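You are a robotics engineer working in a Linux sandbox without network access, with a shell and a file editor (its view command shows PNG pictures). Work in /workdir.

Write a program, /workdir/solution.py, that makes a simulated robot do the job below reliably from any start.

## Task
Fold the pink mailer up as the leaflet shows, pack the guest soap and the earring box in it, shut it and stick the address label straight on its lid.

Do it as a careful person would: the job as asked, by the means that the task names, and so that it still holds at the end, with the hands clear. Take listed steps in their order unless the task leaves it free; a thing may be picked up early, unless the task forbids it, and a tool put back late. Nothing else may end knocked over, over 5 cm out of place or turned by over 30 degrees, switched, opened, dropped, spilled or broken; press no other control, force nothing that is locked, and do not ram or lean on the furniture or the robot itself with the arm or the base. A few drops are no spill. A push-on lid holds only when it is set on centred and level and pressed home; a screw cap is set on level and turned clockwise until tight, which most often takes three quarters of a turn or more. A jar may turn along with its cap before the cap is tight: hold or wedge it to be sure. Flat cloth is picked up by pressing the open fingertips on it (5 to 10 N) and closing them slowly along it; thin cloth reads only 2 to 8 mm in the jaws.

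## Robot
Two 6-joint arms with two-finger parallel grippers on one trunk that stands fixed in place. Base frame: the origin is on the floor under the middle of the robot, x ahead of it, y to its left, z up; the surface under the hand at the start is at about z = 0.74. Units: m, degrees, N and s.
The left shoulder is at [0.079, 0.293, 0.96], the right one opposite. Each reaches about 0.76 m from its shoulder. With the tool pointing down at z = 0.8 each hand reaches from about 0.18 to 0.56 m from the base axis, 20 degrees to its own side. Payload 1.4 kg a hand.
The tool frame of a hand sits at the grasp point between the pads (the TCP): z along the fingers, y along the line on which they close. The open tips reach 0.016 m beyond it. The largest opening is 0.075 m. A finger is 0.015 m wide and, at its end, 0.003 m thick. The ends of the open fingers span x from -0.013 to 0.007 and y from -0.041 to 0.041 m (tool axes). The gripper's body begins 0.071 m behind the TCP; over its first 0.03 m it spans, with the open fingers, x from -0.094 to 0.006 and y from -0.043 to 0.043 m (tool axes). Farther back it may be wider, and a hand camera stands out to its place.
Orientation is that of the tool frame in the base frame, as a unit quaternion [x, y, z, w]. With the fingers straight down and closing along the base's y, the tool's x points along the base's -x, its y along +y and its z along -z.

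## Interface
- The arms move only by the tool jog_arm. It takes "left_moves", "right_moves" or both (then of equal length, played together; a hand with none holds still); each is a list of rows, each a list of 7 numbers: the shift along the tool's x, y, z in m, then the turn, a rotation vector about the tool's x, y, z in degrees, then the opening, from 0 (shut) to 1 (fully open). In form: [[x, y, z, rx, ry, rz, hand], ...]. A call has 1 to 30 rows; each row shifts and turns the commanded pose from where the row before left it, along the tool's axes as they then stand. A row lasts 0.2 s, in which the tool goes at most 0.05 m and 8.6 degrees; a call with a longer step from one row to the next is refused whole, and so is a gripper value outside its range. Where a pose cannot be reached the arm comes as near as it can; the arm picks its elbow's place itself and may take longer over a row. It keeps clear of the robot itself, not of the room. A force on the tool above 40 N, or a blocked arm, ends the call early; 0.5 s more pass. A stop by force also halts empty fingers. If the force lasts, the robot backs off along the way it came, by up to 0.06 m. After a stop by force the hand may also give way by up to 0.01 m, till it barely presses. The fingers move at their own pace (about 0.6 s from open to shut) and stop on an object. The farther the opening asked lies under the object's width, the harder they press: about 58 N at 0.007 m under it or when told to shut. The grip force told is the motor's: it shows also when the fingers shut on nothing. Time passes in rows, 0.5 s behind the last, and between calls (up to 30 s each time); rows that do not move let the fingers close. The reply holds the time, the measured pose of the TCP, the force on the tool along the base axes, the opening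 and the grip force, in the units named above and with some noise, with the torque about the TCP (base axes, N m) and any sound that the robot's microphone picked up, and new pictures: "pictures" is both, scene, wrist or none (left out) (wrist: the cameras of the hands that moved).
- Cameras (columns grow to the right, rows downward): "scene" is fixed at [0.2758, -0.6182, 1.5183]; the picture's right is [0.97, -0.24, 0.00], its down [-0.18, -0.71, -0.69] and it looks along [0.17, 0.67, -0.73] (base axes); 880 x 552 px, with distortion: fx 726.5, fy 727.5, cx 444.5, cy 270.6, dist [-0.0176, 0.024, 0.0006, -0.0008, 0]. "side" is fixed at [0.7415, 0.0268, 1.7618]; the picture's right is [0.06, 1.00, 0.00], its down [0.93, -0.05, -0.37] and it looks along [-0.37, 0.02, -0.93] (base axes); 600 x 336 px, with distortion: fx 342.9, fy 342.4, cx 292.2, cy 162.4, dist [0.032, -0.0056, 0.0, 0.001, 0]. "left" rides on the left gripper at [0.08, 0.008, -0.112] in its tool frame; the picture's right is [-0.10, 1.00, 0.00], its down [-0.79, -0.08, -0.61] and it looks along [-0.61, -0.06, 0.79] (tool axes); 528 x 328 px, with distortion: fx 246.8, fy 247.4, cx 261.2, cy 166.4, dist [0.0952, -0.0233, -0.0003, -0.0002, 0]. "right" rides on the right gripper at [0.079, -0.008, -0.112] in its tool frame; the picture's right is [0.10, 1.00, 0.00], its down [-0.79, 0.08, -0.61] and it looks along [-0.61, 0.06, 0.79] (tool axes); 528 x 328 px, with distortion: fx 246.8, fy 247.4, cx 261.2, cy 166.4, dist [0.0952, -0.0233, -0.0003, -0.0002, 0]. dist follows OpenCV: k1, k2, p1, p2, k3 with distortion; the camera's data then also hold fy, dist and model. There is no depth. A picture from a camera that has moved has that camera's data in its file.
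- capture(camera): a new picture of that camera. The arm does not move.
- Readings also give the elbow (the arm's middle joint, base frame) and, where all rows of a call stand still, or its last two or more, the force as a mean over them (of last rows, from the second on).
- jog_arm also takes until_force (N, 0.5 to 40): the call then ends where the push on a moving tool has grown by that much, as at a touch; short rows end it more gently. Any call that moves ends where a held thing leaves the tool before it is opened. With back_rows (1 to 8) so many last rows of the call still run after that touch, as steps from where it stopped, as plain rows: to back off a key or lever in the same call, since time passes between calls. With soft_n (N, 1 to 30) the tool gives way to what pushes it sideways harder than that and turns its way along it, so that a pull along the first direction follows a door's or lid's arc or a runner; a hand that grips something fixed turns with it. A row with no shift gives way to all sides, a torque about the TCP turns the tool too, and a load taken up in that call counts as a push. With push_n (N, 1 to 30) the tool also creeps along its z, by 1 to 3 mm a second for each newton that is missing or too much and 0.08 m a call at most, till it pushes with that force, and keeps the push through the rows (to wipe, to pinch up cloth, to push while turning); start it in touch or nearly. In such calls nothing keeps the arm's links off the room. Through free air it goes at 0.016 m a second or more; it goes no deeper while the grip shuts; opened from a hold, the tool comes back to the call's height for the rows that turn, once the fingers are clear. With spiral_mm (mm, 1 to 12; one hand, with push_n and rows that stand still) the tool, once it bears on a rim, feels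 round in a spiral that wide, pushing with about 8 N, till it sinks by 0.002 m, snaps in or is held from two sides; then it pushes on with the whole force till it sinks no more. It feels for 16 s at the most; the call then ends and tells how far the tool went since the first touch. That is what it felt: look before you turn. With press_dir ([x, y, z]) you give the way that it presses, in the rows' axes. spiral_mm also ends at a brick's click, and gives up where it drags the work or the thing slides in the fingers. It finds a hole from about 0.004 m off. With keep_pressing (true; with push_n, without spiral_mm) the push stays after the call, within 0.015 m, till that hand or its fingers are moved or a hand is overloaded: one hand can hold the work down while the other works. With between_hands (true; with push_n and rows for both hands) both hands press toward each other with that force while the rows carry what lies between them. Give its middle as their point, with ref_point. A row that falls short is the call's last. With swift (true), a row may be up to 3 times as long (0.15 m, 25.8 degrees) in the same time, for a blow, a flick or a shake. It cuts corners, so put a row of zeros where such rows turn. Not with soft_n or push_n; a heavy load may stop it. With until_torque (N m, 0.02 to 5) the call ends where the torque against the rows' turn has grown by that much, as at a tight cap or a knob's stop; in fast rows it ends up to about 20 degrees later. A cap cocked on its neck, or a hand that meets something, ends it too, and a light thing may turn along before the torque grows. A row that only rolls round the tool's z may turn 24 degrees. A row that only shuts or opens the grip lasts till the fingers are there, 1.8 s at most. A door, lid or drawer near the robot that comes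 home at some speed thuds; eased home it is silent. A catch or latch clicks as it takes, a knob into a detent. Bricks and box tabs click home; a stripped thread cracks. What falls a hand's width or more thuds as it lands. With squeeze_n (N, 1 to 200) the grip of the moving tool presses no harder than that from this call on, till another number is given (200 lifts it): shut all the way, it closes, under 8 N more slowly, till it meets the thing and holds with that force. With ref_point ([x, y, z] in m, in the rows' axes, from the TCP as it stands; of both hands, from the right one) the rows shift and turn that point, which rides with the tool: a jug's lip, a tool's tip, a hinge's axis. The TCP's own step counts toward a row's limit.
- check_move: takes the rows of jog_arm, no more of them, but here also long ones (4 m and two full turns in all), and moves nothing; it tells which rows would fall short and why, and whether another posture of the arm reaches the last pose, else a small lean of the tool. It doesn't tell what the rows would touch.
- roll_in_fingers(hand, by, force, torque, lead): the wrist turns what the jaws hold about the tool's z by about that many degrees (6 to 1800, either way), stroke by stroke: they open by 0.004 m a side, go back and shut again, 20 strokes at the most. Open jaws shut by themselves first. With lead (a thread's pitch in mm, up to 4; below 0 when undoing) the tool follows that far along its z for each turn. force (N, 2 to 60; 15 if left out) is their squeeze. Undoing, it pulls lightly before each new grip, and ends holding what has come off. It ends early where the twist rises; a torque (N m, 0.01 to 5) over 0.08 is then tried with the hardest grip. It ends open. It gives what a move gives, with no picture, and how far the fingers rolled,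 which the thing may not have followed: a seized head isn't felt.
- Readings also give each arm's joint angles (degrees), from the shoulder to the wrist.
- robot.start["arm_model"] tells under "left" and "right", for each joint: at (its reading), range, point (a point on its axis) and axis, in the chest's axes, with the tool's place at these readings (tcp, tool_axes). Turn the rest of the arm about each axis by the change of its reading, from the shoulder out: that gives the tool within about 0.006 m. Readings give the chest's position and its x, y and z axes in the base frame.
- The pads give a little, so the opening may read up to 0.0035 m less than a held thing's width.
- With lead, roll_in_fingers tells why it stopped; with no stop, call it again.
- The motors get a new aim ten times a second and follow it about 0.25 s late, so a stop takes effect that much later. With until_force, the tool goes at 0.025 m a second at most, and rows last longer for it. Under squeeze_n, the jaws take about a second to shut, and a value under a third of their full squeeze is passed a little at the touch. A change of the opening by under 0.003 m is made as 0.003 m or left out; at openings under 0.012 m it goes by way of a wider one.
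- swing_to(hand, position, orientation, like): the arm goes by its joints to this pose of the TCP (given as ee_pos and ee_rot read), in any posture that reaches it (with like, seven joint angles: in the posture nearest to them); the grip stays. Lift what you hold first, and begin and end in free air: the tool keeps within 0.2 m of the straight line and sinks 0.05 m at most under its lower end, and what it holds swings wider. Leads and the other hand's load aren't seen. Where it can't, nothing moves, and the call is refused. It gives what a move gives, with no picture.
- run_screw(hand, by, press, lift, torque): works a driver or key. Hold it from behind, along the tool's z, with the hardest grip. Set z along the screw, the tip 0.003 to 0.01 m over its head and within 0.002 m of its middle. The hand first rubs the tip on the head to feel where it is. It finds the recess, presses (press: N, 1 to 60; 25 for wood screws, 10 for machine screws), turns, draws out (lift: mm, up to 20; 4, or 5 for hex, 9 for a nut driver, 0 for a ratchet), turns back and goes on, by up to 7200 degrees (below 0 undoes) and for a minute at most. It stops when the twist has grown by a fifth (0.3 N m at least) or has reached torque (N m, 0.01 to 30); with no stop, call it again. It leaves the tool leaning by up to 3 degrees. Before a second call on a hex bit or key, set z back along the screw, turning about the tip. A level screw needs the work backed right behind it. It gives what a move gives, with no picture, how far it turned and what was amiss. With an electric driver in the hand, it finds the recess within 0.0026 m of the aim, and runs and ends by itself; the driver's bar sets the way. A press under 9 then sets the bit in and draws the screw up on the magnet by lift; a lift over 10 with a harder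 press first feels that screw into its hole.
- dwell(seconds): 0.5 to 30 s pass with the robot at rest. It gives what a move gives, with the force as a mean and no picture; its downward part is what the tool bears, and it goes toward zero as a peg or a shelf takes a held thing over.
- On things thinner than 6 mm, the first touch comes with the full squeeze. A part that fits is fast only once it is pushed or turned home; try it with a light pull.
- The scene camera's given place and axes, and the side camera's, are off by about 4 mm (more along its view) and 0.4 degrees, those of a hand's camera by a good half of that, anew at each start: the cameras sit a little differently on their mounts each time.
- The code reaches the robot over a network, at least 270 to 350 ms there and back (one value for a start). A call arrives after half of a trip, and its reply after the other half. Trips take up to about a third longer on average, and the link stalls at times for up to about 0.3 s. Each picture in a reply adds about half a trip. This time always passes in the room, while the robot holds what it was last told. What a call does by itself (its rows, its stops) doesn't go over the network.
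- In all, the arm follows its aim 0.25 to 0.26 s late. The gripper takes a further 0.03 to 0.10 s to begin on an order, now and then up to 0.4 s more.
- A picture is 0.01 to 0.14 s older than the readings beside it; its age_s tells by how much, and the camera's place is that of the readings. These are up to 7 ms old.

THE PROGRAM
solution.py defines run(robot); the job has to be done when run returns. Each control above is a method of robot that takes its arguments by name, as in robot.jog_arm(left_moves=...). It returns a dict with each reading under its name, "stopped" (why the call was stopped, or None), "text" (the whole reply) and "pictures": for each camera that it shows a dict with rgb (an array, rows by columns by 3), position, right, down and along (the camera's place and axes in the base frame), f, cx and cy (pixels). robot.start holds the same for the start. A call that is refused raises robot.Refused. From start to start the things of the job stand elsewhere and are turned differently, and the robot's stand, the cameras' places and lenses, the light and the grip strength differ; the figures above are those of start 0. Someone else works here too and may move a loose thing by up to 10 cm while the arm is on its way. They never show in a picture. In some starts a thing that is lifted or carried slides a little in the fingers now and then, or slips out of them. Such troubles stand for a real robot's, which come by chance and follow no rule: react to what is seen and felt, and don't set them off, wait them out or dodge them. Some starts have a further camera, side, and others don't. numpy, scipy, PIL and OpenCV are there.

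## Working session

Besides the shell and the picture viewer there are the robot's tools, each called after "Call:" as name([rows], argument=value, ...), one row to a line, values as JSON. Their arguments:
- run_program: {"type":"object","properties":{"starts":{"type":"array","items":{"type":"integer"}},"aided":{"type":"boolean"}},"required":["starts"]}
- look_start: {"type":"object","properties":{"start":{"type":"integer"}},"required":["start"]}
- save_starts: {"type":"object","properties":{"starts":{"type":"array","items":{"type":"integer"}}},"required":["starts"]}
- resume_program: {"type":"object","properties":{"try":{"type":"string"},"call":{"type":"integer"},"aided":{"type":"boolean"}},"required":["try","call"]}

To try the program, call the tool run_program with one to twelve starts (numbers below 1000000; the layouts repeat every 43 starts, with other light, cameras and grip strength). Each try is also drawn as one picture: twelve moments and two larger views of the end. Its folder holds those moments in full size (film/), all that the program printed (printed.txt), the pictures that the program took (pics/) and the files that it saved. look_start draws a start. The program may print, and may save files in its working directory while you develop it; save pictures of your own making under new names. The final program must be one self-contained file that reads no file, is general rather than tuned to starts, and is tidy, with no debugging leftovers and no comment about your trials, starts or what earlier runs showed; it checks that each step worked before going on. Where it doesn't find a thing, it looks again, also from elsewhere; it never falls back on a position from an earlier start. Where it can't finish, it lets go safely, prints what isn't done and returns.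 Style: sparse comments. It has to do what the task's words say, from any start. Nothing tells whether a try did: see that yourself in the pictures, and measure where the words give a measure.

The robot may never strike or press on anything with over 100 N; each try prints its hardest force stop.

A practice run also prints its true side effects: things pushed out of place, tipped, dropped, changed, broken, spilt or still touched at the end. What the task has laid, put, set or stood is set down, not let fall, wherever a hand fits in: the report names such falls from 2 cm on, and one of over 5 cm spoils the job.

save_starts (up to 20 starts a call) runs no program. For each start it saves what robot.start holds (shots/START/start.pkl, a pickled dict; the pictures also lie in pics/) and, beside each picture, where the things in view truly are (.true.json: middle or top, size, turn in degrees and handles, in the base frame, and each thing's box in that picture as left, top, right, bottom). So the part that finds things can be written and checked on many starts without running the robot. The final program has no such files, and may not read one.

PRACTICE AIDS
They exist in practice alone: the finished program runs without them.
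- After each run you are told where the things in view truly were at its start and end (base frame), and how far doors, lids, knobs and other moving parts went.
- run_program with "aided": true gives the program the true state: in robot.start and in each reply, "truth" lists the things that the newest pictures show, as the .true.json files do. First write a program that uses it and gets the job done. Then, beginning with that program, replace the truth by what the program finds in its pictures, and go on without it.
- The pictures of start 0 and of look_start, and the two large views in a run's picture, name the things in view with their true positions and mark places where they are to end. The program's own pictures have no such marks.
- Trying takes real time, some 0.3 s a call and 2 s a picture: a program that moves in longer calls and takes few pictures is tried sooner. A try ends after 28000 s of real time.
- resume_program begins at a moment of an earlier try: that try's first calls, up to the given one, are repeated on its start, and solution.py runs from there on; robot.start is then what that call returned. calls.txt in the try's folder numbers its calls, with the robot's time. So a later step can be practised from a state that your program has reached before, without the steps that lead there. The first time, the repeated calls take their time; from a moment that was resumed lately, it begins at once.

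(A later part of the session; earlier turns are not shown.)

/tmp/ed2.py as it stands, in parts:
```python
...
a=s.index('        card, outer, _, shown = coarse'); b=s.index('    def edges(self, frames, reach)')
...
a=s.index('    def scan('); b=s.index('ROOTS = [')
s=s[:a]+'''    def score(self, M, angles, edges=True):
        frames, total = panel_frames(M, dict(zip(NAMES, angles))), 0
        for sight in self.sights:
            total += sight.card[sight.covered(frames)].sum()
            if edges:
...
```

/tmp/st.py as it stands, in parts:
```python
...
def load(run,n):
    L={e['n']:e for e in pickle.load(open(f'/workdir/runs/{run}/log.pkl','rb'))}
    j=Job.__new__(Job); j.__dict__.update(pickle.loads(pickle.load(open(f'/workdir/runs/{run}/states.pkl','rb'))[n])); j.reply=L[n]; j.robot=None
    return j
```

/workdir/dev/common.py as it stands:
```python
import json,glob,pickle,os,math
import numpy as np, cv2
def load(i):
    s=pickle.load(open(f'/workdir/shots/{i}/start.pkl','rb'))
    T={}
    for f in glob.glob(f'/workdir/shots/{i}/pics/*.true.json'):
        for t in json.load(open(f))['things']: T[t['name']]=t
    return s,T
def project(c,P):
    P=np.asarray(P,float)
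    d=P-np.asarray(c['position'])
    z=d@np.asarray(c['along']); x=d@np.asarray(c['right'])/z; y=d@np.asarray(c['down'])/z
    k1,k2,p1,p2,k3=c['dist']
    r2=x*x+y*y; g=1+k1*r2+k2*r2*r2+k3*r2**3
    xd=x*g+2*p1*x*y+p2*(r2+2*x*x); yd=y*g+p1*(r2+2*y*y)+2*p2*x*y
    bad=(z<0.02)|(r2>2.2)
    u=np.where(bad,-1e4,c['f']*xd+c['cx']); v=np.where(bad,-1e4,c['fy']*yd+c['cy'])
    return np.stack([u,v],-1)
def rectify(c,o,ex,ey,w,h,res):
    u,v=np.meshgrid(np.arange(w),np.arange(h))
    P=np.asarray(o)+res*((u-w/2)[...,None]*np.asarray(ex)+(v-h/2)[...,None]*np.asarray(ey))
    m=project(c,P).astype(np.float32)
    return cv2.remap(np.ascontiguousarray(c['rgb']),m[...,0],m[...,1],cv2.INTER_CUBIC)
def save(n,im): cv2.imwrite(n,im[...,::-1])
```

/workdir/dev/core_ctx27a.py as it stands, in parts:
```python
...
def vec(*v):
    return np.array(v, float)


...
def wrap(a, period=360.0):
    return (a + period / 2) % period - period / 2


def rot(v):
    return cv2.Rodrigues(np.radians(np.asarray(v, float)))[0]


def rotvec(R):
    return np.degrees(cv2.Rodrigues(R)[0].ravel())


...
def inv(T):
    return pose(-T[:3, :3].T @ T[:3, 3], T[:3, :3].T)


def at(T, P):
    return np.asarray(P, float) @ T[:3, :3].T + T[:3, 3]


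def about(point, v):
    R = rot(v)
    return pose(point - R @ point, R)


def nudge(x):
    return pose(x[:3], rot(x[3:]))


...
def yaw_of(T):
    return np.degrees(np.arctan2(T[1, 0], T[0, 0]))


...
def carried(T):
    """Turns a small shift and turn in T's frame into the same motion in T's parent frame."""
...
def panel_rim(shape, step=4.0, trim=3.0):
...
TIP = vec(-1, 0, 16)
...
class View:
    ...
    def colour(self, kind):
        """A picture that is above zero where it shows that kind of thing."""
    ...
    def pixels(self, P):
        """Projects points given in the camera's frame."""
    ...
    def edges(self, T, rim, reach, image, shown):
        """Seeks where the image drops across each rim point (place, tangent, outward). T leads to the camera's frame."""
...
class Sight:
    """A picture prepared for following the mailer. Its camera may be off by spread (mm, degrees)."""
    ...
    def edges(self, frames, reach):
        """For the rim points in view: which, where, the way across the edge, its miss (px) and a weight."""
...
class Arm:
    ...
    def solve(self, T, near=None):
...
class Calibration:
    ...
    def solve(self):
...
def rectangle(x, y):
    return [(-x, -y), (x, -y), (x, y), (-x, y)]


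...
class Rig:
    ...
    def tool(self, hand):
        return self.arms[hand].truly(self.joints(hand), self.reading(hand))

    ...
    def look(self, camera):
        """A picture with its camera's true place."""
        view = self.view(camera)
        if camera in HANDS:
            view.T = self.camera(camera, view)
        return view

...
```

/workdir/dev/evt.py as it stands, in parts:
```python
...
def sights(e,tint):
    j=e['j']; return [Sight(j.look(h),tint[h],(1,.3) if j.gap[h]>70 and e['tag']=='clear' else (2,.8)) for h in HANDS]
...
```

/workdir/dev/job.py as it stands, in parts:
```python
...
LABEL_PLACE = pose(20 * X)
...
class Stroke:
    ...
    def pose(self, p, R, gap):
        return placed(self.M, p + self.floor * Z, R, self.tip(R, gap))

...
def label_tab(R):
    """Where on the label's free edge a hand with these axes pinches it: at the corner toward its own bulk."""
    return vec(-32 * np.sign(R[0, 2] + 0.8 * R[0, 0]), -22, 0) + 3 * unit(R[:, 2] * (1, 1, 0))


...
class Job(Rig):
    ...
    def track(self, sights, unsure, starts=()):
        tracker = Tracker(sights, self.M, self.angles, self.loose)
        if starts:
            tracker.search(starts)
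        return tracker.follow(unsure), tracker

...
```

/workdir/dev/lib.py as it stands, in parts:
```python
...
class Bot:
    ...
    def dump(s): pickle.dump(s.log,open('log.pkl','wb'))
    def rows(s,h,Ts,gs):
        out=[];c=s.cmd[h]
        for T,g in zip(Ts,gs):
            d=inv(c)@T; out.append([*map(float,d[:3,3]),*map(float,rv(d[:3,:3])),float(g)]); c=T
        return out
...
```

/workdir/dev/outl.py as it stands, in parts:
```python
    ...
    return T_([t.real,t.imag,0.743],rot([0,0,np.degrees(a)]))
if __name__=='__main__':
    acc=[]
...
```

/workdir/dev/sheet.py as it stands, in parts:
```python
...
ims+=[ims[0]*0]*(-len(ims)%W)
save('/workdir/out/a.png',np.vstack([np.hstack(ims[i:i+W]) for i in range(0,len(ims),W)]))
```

```bash
cd /workdir; sed -n 1,200p dev/first.py | cut -c1-220 | head -150; ls runs | tail -30 | tr '\n' ' '; ls runs/069_start355 | head; python3 dev/show.py 069_start355 'label|watch' | tail -32 | cut -c1-170
```

```text
"dev top level: dry runs, and hybrid runs in which vision is logged against the truth"
import job,warnings; warnings.simplefilter("ignore")
from job import *
from harness import *
RNG=np.random.default_rng(int(os.environ['PERTURB'])*1000+int(sys.argv[1])) if os.environ.get('PERTURB') else None
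fake=lambda j:isinstance(j.robot.rb,Fake)
TRUE={'label':'address label'}
def true_state(t,A):
    c=1000*np.array(t['centre']); A=dict(A)
    rock=t['tilt'] if t['tilt']>2 and c[2]>743.5 else 0; A['base']=rock
    if 'back' in A: A['back']-=rock
    return flat_pose(c[0],c[1],t['yaw'])@pose((0,-51.5*(1-cos(rock)),0)),A
class Dev:
    bias=np.eye(4); HELP=True
    def note(j,e):
        j.robot.say('TROUBLE',str(e)[:110],[f'{x.name}:{x.lineno}' for x in traceback.extract_tb(e.__traceback__)][1:5]); return e
    def truth(j,n):
        n=TRUE.get(n,n); t=j.robot.O.get(n) or common.load(startno()%43)[1][n]
        return j.bias@flat_pose(1000*t['centre'][0],1000*t['centre'][1],t['yaw'])@pose(R=rot(Z*90*(n=='guest soap')))
    def calibrate(j):
        ok=super().calibrate()
        if fake(j):
            if RNG:
                for h in HANDS: j.arms[h].error=RNG.normal(0,1,6)*(0.7,0.7,0.7,3,1.5,2)
            return True
        t=j.robot.fresh.get('pink mailer')
        if t: j.bias=j.M@inv(true_state(t,{})[0]); j.robot.say('   calibrated',ok,'bias',offset(inv(true_state(t,{})[0])@j.M)[[0,1,2,5]],*[j.arms[h].error for h in HANDS])
        return ok
    def locate(j,*unsure,free=False):
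        if fake(j):
            j.loose|=set(unsure)
            if RNG and free and j.work is not None:
                moved=not np.allclose(j.M,getattr(j,'lastM',j.M)); d=RNG.normal(0,1,3)*((9,9,3) if moved else (3.5,3.5,1.3))
                j.lastM=j.M=j.M@flat_pose(*d)@pose(-TABLE*Z)
            return
        before=dict(j.angles); t0=time.process_time(); err=None
        j.share=0
        try: j.share=super().locate(*unsure,free=free)
        except Trouble as e: err=e
        p=j.robot; t=p.fresh.get('pink mailer'); out=f"   see{'F' if free else ''} {j.share:.2f} {time.process_time()-t0:.1f}s"
        A=truth_of({'truth':p.fresh.values()})[1]
        if t:
            M,A=true_state(t,A); M=j.bias@M; d=offset(inv(M)@j.M)[[0,1,5]]; out+=f' {np.round(d).astype(int)}'
            if j.HELP and (np.hypot(*d[:2])>9 or abs(d[2])>5): j.M=M; out+=' HELPED'; err=None
        else: A.pop('back',0)
        for n,a in A.items():
            e=j.angles[n]-a
            if abs(e)>(4 if n in('back','lid','front') else 8):
                out+=f" {short(n) if n!='base' else 'R'}:{j.angles[n]:.0f}/{a:.0f}"
                if j.HELP and abs(e)>20 and (n in unsure or free and n in j.loose) and n!='base' and 'top' not in n and 'inner' not in n: j.angles[n]=a; out+='HELPED'
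        p.say(out); p.sights.append(dict(n=p.n,before=before,unsure=unsure,free=free,M=j.M,angles=dict(j.angles)))
        if err: raise err
    def seek(j,name,views,guess=None):
        if fake(j): return j.truth(name)
        return super().seek(name,views,guess)
    def inside(j,name):
        d=(inv(j.M)@(j.things[name] if fake(j) else j.truth(name)))[:2,3]; true=tuple(d) if (abs(d)<(70,36)).all() else None
        if fake(j): return true
        r=super().inside(name)
        if j.HELP and (bool(r)!=bool(true) or r and np.linalg.norm(d-r)>9): j.robot.say('   inside HELPED',r,true); j.things[name]=turned_like(j.truth(name),j.M,name); return true
        return r
    def label_fit(j):
        if fake(j): return (0,0,0)
        r=super().label_fit(); j.robot.say('   label fit',r and np.array(r),'true',offset(inv(j.M@LABEL_PLACE)@turned_like(j.truth('label'),j.M,'label'))[[0,1,5]]); return r
def spy(j):
    old=job.find_block
    def find(views,kind,size,base,centre,half,*a):
        if fake(j): return 0.9,(j.feeder if kind=='label' else j.things[kind])
        s,P=old(views,kind,size,base,centre,half,*a); T=j.truth(kind)
        j.robot.say(f'   find {kind.split()[-1]} {s:.2f}',np.round(offset(inv(T)@turned_like(P,T,kind))[[0,1,5]]).astype(int)); return s,P
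    job.find_block=find
def faked(cls):
    "in dry runs the ops are taken to work"
    cls.sight=lambda *a,**k:True; cls.balance=lambda *a:0; cls.look=lambda j,h:View(j.robot.start['pictures']['scene'])
    cls.on_feeder=lambda *a:0; cls.holds=lambda *a:1; cls.chase=lambda *a:0; cls.lag=lambda *a:0
    Stroke.rebase=lambda s,t=0:s; Stroke.stay=lambda s:0; Stroke.touched=lambda s,h:0; Stroke.reached=lambda s:s.p
    def wide(n,w):
        old=getattr(cls,n)
        def g(j,*a):
            j.width=lambda h:w(*a)
            try: return old(j,*a)
            finally: j.__dict__.pop('width',None)
        g.__name__=n; setattr(cls,n,g)
    wide('put',lambda n,*a:SIZES[n][0]); wide('fold_wing',lambda *a:6); wide('shut_lid',lambda *a:30)
    ot=cls.take_label
    def tl(j,*R):
        Stroke.reached=lambda s:s.p+12*Z*(s.force[2]>8)
        try: return ot(j,*R)
        finally: Stroke.reached=lambda s:s.p
    cls.take_label=tl
    op=cls.pin_wall
    def pw(j,h):
        Stroke.reached=lambda s:s.p+5*Z
        try: return op(j,h)
        finally: Stroke.reached=lambda s:s.p
    cls.pin_wall=pw
    oh=cls.haul
    def haul(j,g,*S):
        keep=[(s.p,s.R) for s in S]; oh(j,g,*S)
        for s,k in zip(S,keep): s.p,s.R=k
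    cls.haul=haul
    ol=cls.lock_side
    def lock(j,st,*a): ol(j,st,*a); j.locked.add(st.hand)
    cls.lock_side=lock
    of=cls.fold_front
    def ff(j,h): of(j,h); j.angles.update(base=15,back=0)
    ff.__name__='fold_front'; cls.fold_front=ff
STAGES=['prepare','arrange','make_creases','make_walls','fill','shut','label']
def script(j,frm=0,to=7):
    if fake(j) and not hasattr(type(j),'isfaked'): faked(type(j)); type(j).isfaked=1
    spy(j)
    fails=0
    for n in STAGES[frm:to]:
        j.robot.force=n in getattr(j,'FORCE',())
        while True:
            try:
                if fails and j.feeder is not None: j.clear(*j.loose)
                getattr(j,n)(); break
            except Trouble as e:
                j.note(e); j.robot.say('## FAILED',n); fails+=1
                if fails>1: return j.give_up()
        j.robot.say('##','labelled' if n=='label' else n,f"{j.reply['clock']:.0f}s",j.M[:2,3],round(yaw_of(j.M)),*([j.edge,j.leaflet[:2,3]] if n=='prepare' else [j.work[:2,3]] if n=='arrange' else []))
067_start292 067_start58 067_start73 068_start301 068_start304 068_start309 068_start310 068_start316 068_start317 068_start319 068_start321 068_start328 068_start331 068_start335 068_start342 069_start348 069_start349 069_start350 069_start351 069_start354 069_start355 069_start356 069_start357 069_start358 069_start361 069_start363 069_start365 070_start356 071_start356 zz calls.txt
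film
film.png
log.pkl
log.txt
pics
printed.txt
sights.pkl
solution.py
states.pkl
129 413s watch:251 r[81 28 31] F[0 1 -1] w24 M(3,-9,-1,t1) LI=98 LT=82 RFE=92 RI=60 RT=99 RW=90
141 432s watch:251 l[-92 19 25] F[-2 -1 3] w9 r[85 34 24] F[0 -2 4] w9 M(1,-10,4,t1) RFE=90 RI=97 RT=84 | see 0.59 0.0s [ 7  1 -4] RW:101/90
170 518s watch:251 l[-64 54 112] F[-3 4 3] w2 M(3,-9,0) soap(-38,2,12,-90,t0) box(26,1,13,-1,t0) B=90
179 548s watch:251 l[-64 51 111] F[-2 1 1] w2 M(1,-9,0) soap(-39,-1,12,-90,t0) box(25,-2,12,-1,t0) L=2 T=63
195 592s watch:251 l[-179 -72 198] F[-1 3 1] w0 r[89 -26 80] F[1 0 2] w0 M(2,-10,-0) L=0 LWg=102 RWg=103 | see 1.11 0.0s [ 0 -1  1]
198 601s watch:251 l[29 32 144] F[1 3 6] w56 M(2,-9,-1) L=8 RI=85 RT=94 T=115
215 677s watch:251 l[-99 3 54] F[-5 6 8] w0 r[96 5 52] F[5 -8 2] w0 M(-2,1,-0) soap(-39,7,12,-89,t0) box(25,7,12,-1,t0) L=92 T=93 | see 0.72 0.0s [ 0 -2  0] RT:81/94 RI:9
217 681s watch:251 l[-96 -2 53] F[-1 4 5] w0 r[98 13 53] F[2 -5 0] w0 M(-2,2,4) soap(-36,5,12,-85,t0) box(28,10,12,4,t0)  | see 0.85 0.0s [ 1 -3  1] RT:81/94 RI:99/85
219 685s watch:251 l[-95 -8 53] F[-1 1 0] w0 r[96 13 54] F[-2 -5 0] w0 M(-6,-0,8) soap(-35,-1,12,-82,t0) box(28,8,12,7,t0)  | see 0.83 0.0s [-1 -1  0] RT:81/94 RI:99/85
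222 696s take_label:1361 l[-188 280 174] F[-2 0 0] w74 r[320 -289 138] F[9 2 0] w0 M(-7,-3,-1) T=88 | find label 0.76 [ 1 -9 -2]
223 701s take_label:1372 r[269 -344 72] F[-1 -1 3] w24 M(-7,-3,-1) 
224 703s take_label:1373 r[301 -332 80] F[-2 -1 4] w24 M(-7,-3,-1) 
225 705s take_label:1376 r[301 -332 76] F[-2 -1 3] w20 M(-7,-3,-1) 
226 707s take_label:1378 r[301 -332 78] F[-6 -2 3] w0 M(-7,-3,-1) label(317,-292,77,-71,t0) 
227 710s take_label:1379 r[301 -330 85] F[-5 -2 -1] w0 M(-7,-3,-1) label(317,-291,82,-71,t0) 
228 712s take_label:1381 r[312 -331 120] F[0 1 -3] w0 M(-7,-3,-1) label(331,-298,100,-73,t29) 
229 715s take_label:1384 r[304 -333 129] F[-1 1 -3] w0 M(-7,-3,-1) label(317,-294,115,-69,t23) 
230 718s lay_label:1400 l[-160 190 200] F[1 0 0] w0 M(-7,-3,-1) label(317,-293,116,-69,t23) 
231 722s watch:251 r[58 -18 124] F[-1 1 2] w0 M(-7,-3,-1) label(27,7,107,3,t30) 
233 724s lay_label:1404 r[57 -17 90] F[-3 -2 2] w0 M(-8,-7,-0) label(27,9,77,2,t23) 
234 726s lay_label:1405 r[57 -18 75] F[-3 -2 2] w0 M(-8,-7,-0) label(26,11,70,1,t5) 
235 729s lay_label:1409 l[-6 18 111] F[0 0 2] w0 M(-8,-7,-0) label(26,11,69,1,t5) 
236 732s lay_label:1410 l[-8 21 69] F[-5 0 9] w0 M(-8,-7,-0) label(26,11,69,1,t7) 
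237 734s lay_label:1411 r[56 -17 76] F[3 2 -4] w10 M(-8,-7,-0) label(26,9,67,-0,t3) 
238 736s lay_label:1413 r[57 -48 74] F[3 2 -4] w10 M(-8,-7,-0) label(26,9,64,-0,t3) 
239 738s lay_label:1415 l[-4 19 91] F[1 -1 -2] w0 M(-8,-7,-0) 
240 741s lay_label:1416 l[-187 275 172] F[4 2 0] w75 M(-8,-7,-0) 
241 743s lay_label:1417 r[59 -61 107] F[3 3 -3] w10 M(-8,-7,-0) 
243 750s smooth_label:1420 r[76 -335 170] F[0 0 2] w74 M(-7,-4,-1) 
244 758s smooth_label:1427 l[54 -3 74] F[0 1 2] w0 M(-7,-4,-1) label(27,12,62,-1,t3) 
245 764s smooth_label:1427 l[-5 -2 77] F[1 0 -3] w0 M(-7,-4,-1) 
246 768s smooth_label:1427 l[25 -1 117] F[0 0 -2] w0 M(-7,-4,-1)  | find label 0.75 [-3 -8  0] | label fit [ 4.5  4.3 -1.1] true [ 7.2 12.1 -0.7] | find label 0.75 [-3 -8
```

```bash
cd /workdir; cat > /tmp/held3.py <<'E'
import sys,pickle,glob; sys.path.insert(0,'/workdir/dev'); sys.path.insert(0,'/tmp')
from first import *
C=[]
for d in sorted(glob.glob('/workdir/runs/06[5679]*')):
    try: S=pickle.load(open(d+'/states.pkl','rb')); L=pickle.load(open(d+'/log.pkl','rb'))
    except Exception as e: continue
    first=next((i for i,e in enumerate(L) if e['tag'].startswith('lay_label')),None)
    if first is None: continue
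    P=lambda t:pose(1000*np.array(t['centre']),rot(Z*t['yaw']))
    M=None; rows=[]
    for e in L[first-8:]:
        T={t['name']:t for t in e.get('truth') or []}; M=T.get('pink mailer',M)
        if 'address label' in T and M:
            D=inv(P(M))@P(T['address label']); rows.append((e['n'],e['tag'],(D[0,3]-20,D[1,3],D[2,3],wrap(yaw_of(D),180),T['address label']['tilt'])))
    w=[e for e in L[first:first+5] if 'left' in (e.get('pictures') or {})]
    if not w: print(d,'nopic',[ (e['tag'],list(e.get('pictures') or {})) for e in L[first:first+4]]); continue
    e=w[0]; n=next(x['n'] for x in L if x['n']>e['n'] and x['tag'].startswith('lay_label'))
    now=[r for r in rows if r[0]<=e['n']][-1][2]; fin=[r for r in rows if r[1].startswith('lay_label')][-1][2]
    C.append(dict(run=d.split('start')[1],state=S[n],reply=e,now=np.array(now),final=np.array(fin)))
pickle.dump(C,open('/workdir/out/held_aside.pkl','wb')); print(len(C))
E
python3 /tmp/held3.py | cut -c1-200 | tail; sed -n 1,60p dev/harness.py | cut -c1-200
```

```text
24
"dev only: logging proxy, offline stand-in, clearance model"
import sys,os,time,pickle,glob,traceback; sys.path.insert(0,'/workdir/dev')
from core import *
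import common
np.set_printoptions(suppress=True,precision=1,linewidth=220)
AB={'front wall':'front','back wall':'back','lid':'lid','tuck flap':'tuck'}
for h in HANDS:
    for a,b in (('front ear','front ear'),('back ear','back ear'),('lid wing','wing'),('outer wall','wall'),('wall top','top'),('inner wall','inner')): AB[f'{h} {a}']=f'{h} {b}'
short=lambda n:(''.join(w[0] for w in n.split()).upper()+('g' if 'wing' in n else '')) if ' ' in n else n[0].upper()
def startno():
    m=re.search(r'start(\d+)',os.getcwd()); return int(m.group(1)) if m else 20
def truth_of(r):
    A={};M=None;O={}
    for t in r.get('truth') or []:
        n=t['name']
        if n=='pink mailer': M=t
        elif n.startswith('pink mailer ') and 'now' in t: A[AB.get(n[12:],n[12:])]=t['now']
        else: O[n]=t
    return M,A,O
def capsules(arm,q,gap):
    T,P,ax=arm.chain(q); C=[]; g=gap/2
    t=lambda *p:at(T,p)
    for s in (1,-1):
        C+=[('tip',t(-1,s*(g+2),12),t(-8,s*(g+4),-12),4),('finger',t(-8,s*(g+5),-15),t(-15,s*(g+10),-62),13),('finger',t(-18,s*(g+4),-15),t(-62,s*(g+8),-66),10)]
        C+=[('body',t(-16,s*24,-93),t(-72,s*24,-93),24)]
    C+=[('cam',t(80,0,-112),t(88,0,-124),20),('stalk',t(0,0,-125),t(80,0,-122),8),('motor',t(-43,0,-115),P[5],33),('j5',P[5],P[4],36),('j4',P[4],P[3],38),('fore',P[3],P[2],36),('upper',P[2],P[1],40)]
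    return C
def segd(a,b,c,d):
    s=np.linspace(0,1,12)[:,None]; P=a+(b-a)*s; e=d-c; u=np.clip((P-c)@e/(e@e+1e-9),0,1); return np.linalg.norm(P-c-u[:,None]*e,axis=1).min()
def clearance(arms,q,gap):
    L,R=[capsules(arms[h],q[h],gap[h]) for h in HANDS]
    A,B=[np.array([[c[1],c[2]] for c in C]) for C in (L,R)]; ra,rb=[np.array([c[3] for c in C]) for C in (L,R)]
    P=A[:,None,:1]+(A[:,None,1:]-A[:,None,:1])*np.linspace(0,1,12)[:,None]; c=B[None,:,:1]; e=B[None,:,1:]-c
    u=np.clip(((P-c)*e).sum(-1,keepdims=True)/((e*e).sum(-1,keepdims=True)+1e-9),0,1); D=np.linalg.norm(P-c-u*e,axis=-1).min(-1)-ra[:,None]-rb
    lk=np.array([c[0] in('j4','j5','fore','motor') for c in L]); D=D-10*(lk[:,None]&lk)
    i,k=np.unravel_index(D.argmin(),D.shape); best=(round(D[i,k]),L[i][0],R[k][0])
    for h in HANDS: best=min(best,(round(arms[h].room(q[h]))+25,h,'BASE'))
    return best
def room_gap(arms,q,gap,j):
    best=(999,'','')
    if getattr(j,'feeder',None) is None or any(f.name=='take_label' for f in traceback.extract_stack()): return best
    for h in HANDS:
        for n,a,b,r in capsules(arms[h],q[h],gap[h]):
            if h=='left' and n in('upper','fore'): continue
            P=a+(b-a)*np.linspace(0,1,8)[:,None]; Fp=at(inv(j.feeder),P); L=at(inv(j.leaflet),P)
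            d=np.linalg.norm(np.maximum(abs(Fp-(0,41,0))-(60,68,75),0),axis=1).min()-r
            best=min(best,(round(d)+12,h+n,'FEEDER'))
            d=np.linalg.norm(np.maximum(np.c_[abs(L[:,0])-200,(0.35*L[:,2]-L[:,1])/1.06,L[:,2]-290],0),axis=1).min()-r
            best=min(best,(round(d)+12,h+n,'LEAF'))
    return best
class Proxy:
    def __init__(s,robot,n0=0):
        s.rb=robot; s.start=robot.start; s.Refused=robot.Refused; s.n=n0; s.log=[]; s.f=open('log.txt','w'); s.job=None; s.t0=time.time(); s.M=None; s.A={}; s.O=truth_of(robot.start)[2]; s.seen={}; s.
        s.log.append(dict(robot.start,n=n0,tag='start',M=None))
    def say(s,*a): print(*a,file=s.f,flush=True)
    def __getattr__(s,name):
        def call(**k):
            s.snap()
            strip=s.force and name=='jog_arm' and k.get('pictures')=='none'
            if strip: k['pictures']='wrist'
```

```bash
cd /workdir; cat > /tmp/held4.py <<'E'
import sys,pickle; sys.path.insert(0,'/workdir/dev')
from first import *
RIML=panel_rim(rectangle(45,33)); RIML[:,0,2]=0
def held(j):
    view=j.look('left')
    sh,tr=j.track([Sight(view,(2,.8))],())
    G=inv(tr.sights[0].T)@tr.M@LABEL_PLACE
    R=j.label_axes; tab=label_tab(R)
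    tip=at(inv(j.M@LABEL_PLACE)@j.tool('right'),TIP)
    F=G@pose((0,0,tip[2]+8*R[2,2]*-1))@about(tab,-27*X)
    image=view.colour('label'); shown=np.clip((view.light+.85)/.2,0,1)
    x=np.zeros(6); prior=np.diag(1/vec(6,8,5,6,6,2)**2)
    for reach in (14,10,7,5,4,3):
        T=F@nudge(x)
        miss,slope,found=view.edges(T,RIML,reach,image,shown)
        slope=slope@carried(T)
        d=np.zeros(6)
        for _ in range(6):
            w=found/(1+((miss-slope@d)/max(reach/5,.8))**2)/max(reach/3,2)**2
            info=slope.T@(slope*w[:,None])
            d=np.linalg.solve(info+prior,slope.T@(w*miss)-prior@x)
        x=x+d
    good=found&(abs(miss-slope@d)<1.5)
    T=F@nudge(x); D=inv(G)@T
    return np.r_[D[:3,3],at(D,tab)[:2]-tab[:2],rotvec(D[:3,:3])],good,T,sh,view,np.sqrt(np.diag(np.linalg.inv(info+prior)))
if __name__=='__main__':
  ims=[];E=[]
  for c in pickle.load(open('/workdir/out/held_aside.pkl','rb')):
    j=Job.__new__(Job); j.__dict__.update(pickle.loads(c['state'])); j.reply=c['reply']
    x,good,T,sh,view,sd=held(j)
    print(c['run'],np.round(x).astype(int),good.sum(),round(sh,2),np.round(sd[:3],1),'now',np.round(c['now']).astype(int),'final',np.round(c['final'][[0,1,3]]).astype(int)); E.append((*(x[:2]-c['now'][:2]),*(x[3:5]-c['final'][:2])))
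    u0=view.pixels(T[:3,3]).astype(int); k=2
    im=cv2.resize(cv2.getRectSubPix(view.rgb[...,::-1].copy(),(150,120),tuple(map(float,u0))),None,fx=k,fy=k)
    for u,g in zip(view.pixels(at(T,RIML[:,0])),good): cv2.circle(im,tuple(int(round(a)) for a in (u-u0+(75,60))*k),1,(0,255,0) if g else (0,0,255),-1)
    cv2.putText(im,c['run'],(4,14),0,.5,(0,255,255),1); ims.append(im)
  print(np.mean(E,0).round(1),np.std(E,0).round(1))
  ims+= [ims[0]*0]*3
  cv2.imwrite('/workdir/out/a.png',np.vstack([np.hstack(ims[i:i+6]) for i in range(0,24,6)]))
E
OMP_NUM_THREADS=1 python3 /tmp/held4.py
```

```text
259 [  3   0 133   3   1 -31  -8   2] 5 0.82 [5.2 8.  3. ] now [ 273 -145  119  -48   23] final [-1  0  0]
260 [  1  -3 132   1   0 -30  -3   0] 11 0.97 [5.4 2.5 4.3] now [ 218 -342  117  -15   37] final [1 1 0]
261 [  0  -5 123   0  -3 -28   0   0] 5 0.8 [5.8 6.6 3.6] now [290  12 114 -27  24] final [ 3 -7 -1]
266 [  1  -2 124   1   0 -26   1   0] 2 0.94 [5.4 2.9 4. ] now [ 186 -428  109  -70   44] final [  0 -13  -3]
267 [ -1   1 123  -1   3 -28  -1   0] 11 0.89 [5.3 2.8 4.7] now [ 263 -223  117  -43   23] final [0 0 0]
268 [  0  -1 122   0   1 -27   1   0] 12 0.93 [6.  3.5 4.7] now [ 254 -382  118  -31   23] final [ 2 -3  0]
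272 [  2  -8 135   2  -4 -30  -3   1] 6 0.88 [5.2 3.8 4.2] now [ 197 -361  116  -13   36] final [1 1 0]
274 [  0   1 131   0   4 -28   0   0] 5 0.92 [6.  3.2 4.9] now [ 226 -391   74  -59    0] final [ 226 -391  -59]
276 [ -1  -3 127  -1  -1 -27  -1   0] 3 0.7 [5.8 8.  3.9] now [435 -58 111 -38  44] final [2 9 2]
281 [  0   0 127   0   0 -30  10  -1] 30 0.96 [5.3 2.8 3.3] now [196 -98 121 -23  23] final [-2 -2  0]
288 [  3  -8 146   3  -6 -32   6  -1] 20 0.98 [4.4 4.1 3.8] now [ 109 -492  118  -33   49] final [2 2 0]
292 [  1  -9 139   1  -6 -30  -3   1] 3 0.93 [5.6 3.4 4.1] now [ 253 -229   74  -47    0] final [ 1  3 -1]
348 [  0  -2 128   0  -1 -28  -4   1] 6 0.76 [5.6 8.  2.4] now [273  92 121 -16  24] final [ 5 -1  0]
349 [ -1  -2 119  -1  -1 -27  -1   0] 3 0.8 [5.7 8.  3.8] now [218  68 115  -4  23] final [0 1 0]
350 [  0  -7 125   0  -5 -26   2   0] 7 0.93 [6.  3.7 4.8] now [ 215 -290  116  -26   23] final [-2 -4  0]
351 [ -1  -4 121  -1  -2 -28  -2   0] 4 0.87 [5.8 8.  3.2] now [288  65 118 -28  23] final [ 5 -5  0]
354 [  0   1 119   0   3 -28   0   0] 9 0.87 [6.  3.9 4.7] now [ 205 -415  115  -38   23] final [-1  0  0]
355 [ -1   0 122  -1   3 -28   0   0] 14 0.98 [5.1 3.4 4.6] now [ 299 -294  115  -68   23] final [5 9 0]
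356 [  2  -2 132   2   0 -28  -2   1] 7 0.97 [5.  3.4 3.3] now [ 271 -277  117  -29   43] final [ 1 -2  1]
357 [ -1  -2 125  -1  -1 -28  -2   0] 4 0.76 [5.7 5.5 3.7] now [263 101 121 -26  17] final [  6 -12   0]
358 [  0  -6 131  -1  -2 -32  -5   1] 9 0.94 [4.8 2.3 4.1] now [ 199 -357  117  -11   36] final [-3 -4  0]
361 [  3  -7 133   3  -6 -30  -5   1] 11 0.94 [5.7 1.4 3.9] now [227 -96 118 -33  24] final [ 0 -1  1]
363 [  0  -1 120   0   1 -27   1   0] 14 0.95 [6.  3.7 4.7] now [ 228 -278  117  -28   23] final [2 0 0]
365 [  1   2 122   1   4 -28   0   0] 15 0.97 [4.8 3.5 4.1] now [ 320 -339  116  -50   24] final [ 6 -2  0]
[-245.6  212.1  -10.4   16.9] [ 60.2 179.8  45.1  79. ]
```

View /workdir/out/a.png

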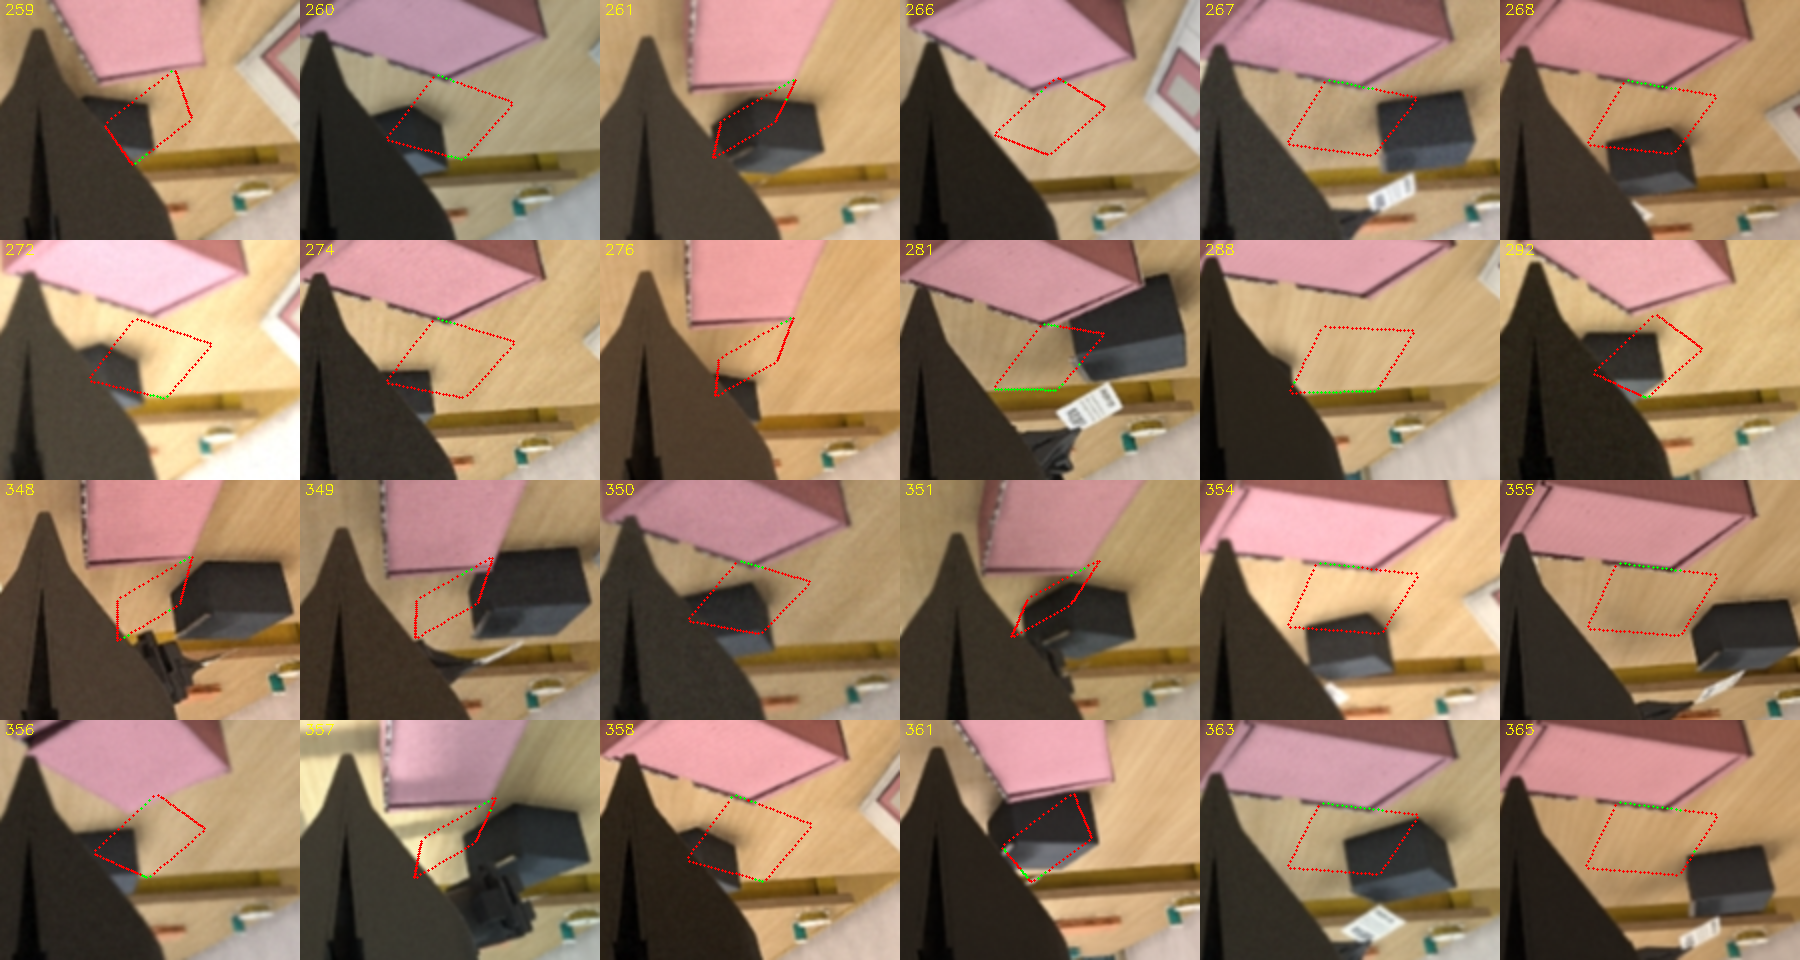

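```bash
cd /workdir; python3 - <<'E'
import re
s=open('/tmp/held3.py').read()
s=s.replace("w=[e for e in L[first:first+5] if 'left' in (e.get('pictures') or {})]","k=next((i for i in range(first,first+6) if L[i]['tag'].startswith('watch')),first); w=[dict(L[k],pictures=e['pictures'],n=e['n']) for e in L[k:k+3] if 'left' in (e.get('pictures') or {})]")
open('/tmp/held3.py','w').write(s)
E
python3 /tmp/held3.py | cut -c1-200 | tail -3; OMP_NUM_THREADS=1 python3 /tmp/held4.py
```

```text
24
259 [ -5  -2 107  -5   1 -31   3  -1] 56 0.89 [4.8 0.9 1.8] now [  1  -6 105  -4  30] final [-1  0  0]
260 [ -5   3 111  -5   7 -29  -5   2] 55 0.87 [3.3 1.7 3.4] now [  0  -1 108   5  31] final [1 1 0]
261 [ -4  -1 108  -4   3 -28   5  -1] 41 0.79 [5.7 3.1 1.2] now [  2  -9 110  -4  31] final [ 3 -7 -1]
266 [ -5  -2 107  -5   2 -31   4  -1] 56 0.96 [4.6 0.9 2.6] now [ -1  -4 103  -3  30] final [  0 -13  -3]
267 [ -7   3 112  -7   6 -31  -4   0] 50 0.85 [3.1 2.1 3.6] now [  0  -4 108   3  30] final [0 0 0]
268 [ -6   2 111  -6   6 -29  -5   2] 56 0.86 [2.7 2.3 3.7] now [  1  -7 106   4  31] final [ 2 -3  0]
272 [ -6   7 111  -6  12 -30  -7   2] 58 0.87 [3.2 1.7 3.6] now [  2   0 106   4  30] final [1 1 0]
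274 [  1   1 119   1   2 -27   1   0] 3 0.94 [4.9 3.6 4.3] now [ 226 -391   74  -59    0] final [ 226 -391  -59]
276 [ -5   8 102  -5  11 -29   3  -1] 53 0.86 [5.5 2.6 1.4] now [ -2   3 102  -1  31] final [2 9 2]
281 [ -9  -2 112  -9   2 -31  -3   0] 49 0.91 [3.6 1.6 3.3] now [ -3  -4 110   4  31] final [-2 -2  0]
288 [ -5   7 114  -5  11 -31  -4   0] 59 0.97 [2.7 2.2 3.6] now [  3  -2 108   5  31] final [2 2 0]
292 [  1   0 116   1   1 -27   1   0] 3 0.88 [5.5 3.7 4. ] now [ 253 -229   74  -47    0] final [ 1  3 -1]
348 [ -3  -2 110  -3   1 -29   2  -1] 38 0.87 [5.5 2.3 1.5] now [  3  -3 108  -2  30] final [ 5 -1  0]
349 [ -5  -2 104  -5   2 -29   4  -1] 45 0.9 [5.5 2.5 1.4] now [ -1  -4 104  -3  30] final [0 1 0]
350 [ -6  -1 108  -6   3 -29  -6   2] 58 0.85 [3.2 1.7 3.5] now [ -2  -6 105   4  31] final [-2 -4  0]
351 [ -2 -10 112  -1  -5 -33   5  -1] 21 0.95 [5.8 6.8 1.7] now [  7 -10 112  -4  36] final [ 5 -5  0]
354 [ -9   4 109  -9   8 -30  -5   1] 59 0.88 [2.3 2.4 3.7] now [ -4  -5 105   4  31] final [-1  0  0]
355 [  1  10 110   1  14 -30  -3   1] 64 0.91 [2.5 2.3 3.7] now [  6   3 106   4  30] final [5 9 0]
356 [ -3  -1 110  -3   3 -27  -6   2] 51 0.92 [3.9 1.1 2.9] now [  3  -5 107   4  30] final [ 1 -2  1]
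357 [ -2  -3 111  -2   0 -26   4  -1] 39 0.88 [5.6 3.1 1.4] now [  5 -13 112  -2  24] final [  6 -12   0]
358 [ -7  -1 112  -7   4 -28  -5   3] 55 0.97 [3.3 1.9 3.4] now [ -3  -4 109   5  30] final [-3 -4  0]
361 [ -4  -5 108  -3  -1 -30   6  -1] 33 1.01 [5.6 1.6 1.9] now [  2  -7 108  -3  30] final [ 0 -1  1]
363 [ -4   3 111  -5   6 -31  -3   0] 49 0.94 [2.8 2.3 3.8] now [  0  -3 108   4  30] final [2 0 0]
365 [ -2   2 114  -2   6 -31  -3   1] 58 0.9 [2.5 2.4 3.7] now [  4  -7 109   4  31] final [ 6 -2  0]
[-25.1  30.7 -15.1  21.9] [64.4 87.6 43.8 77.6]
```

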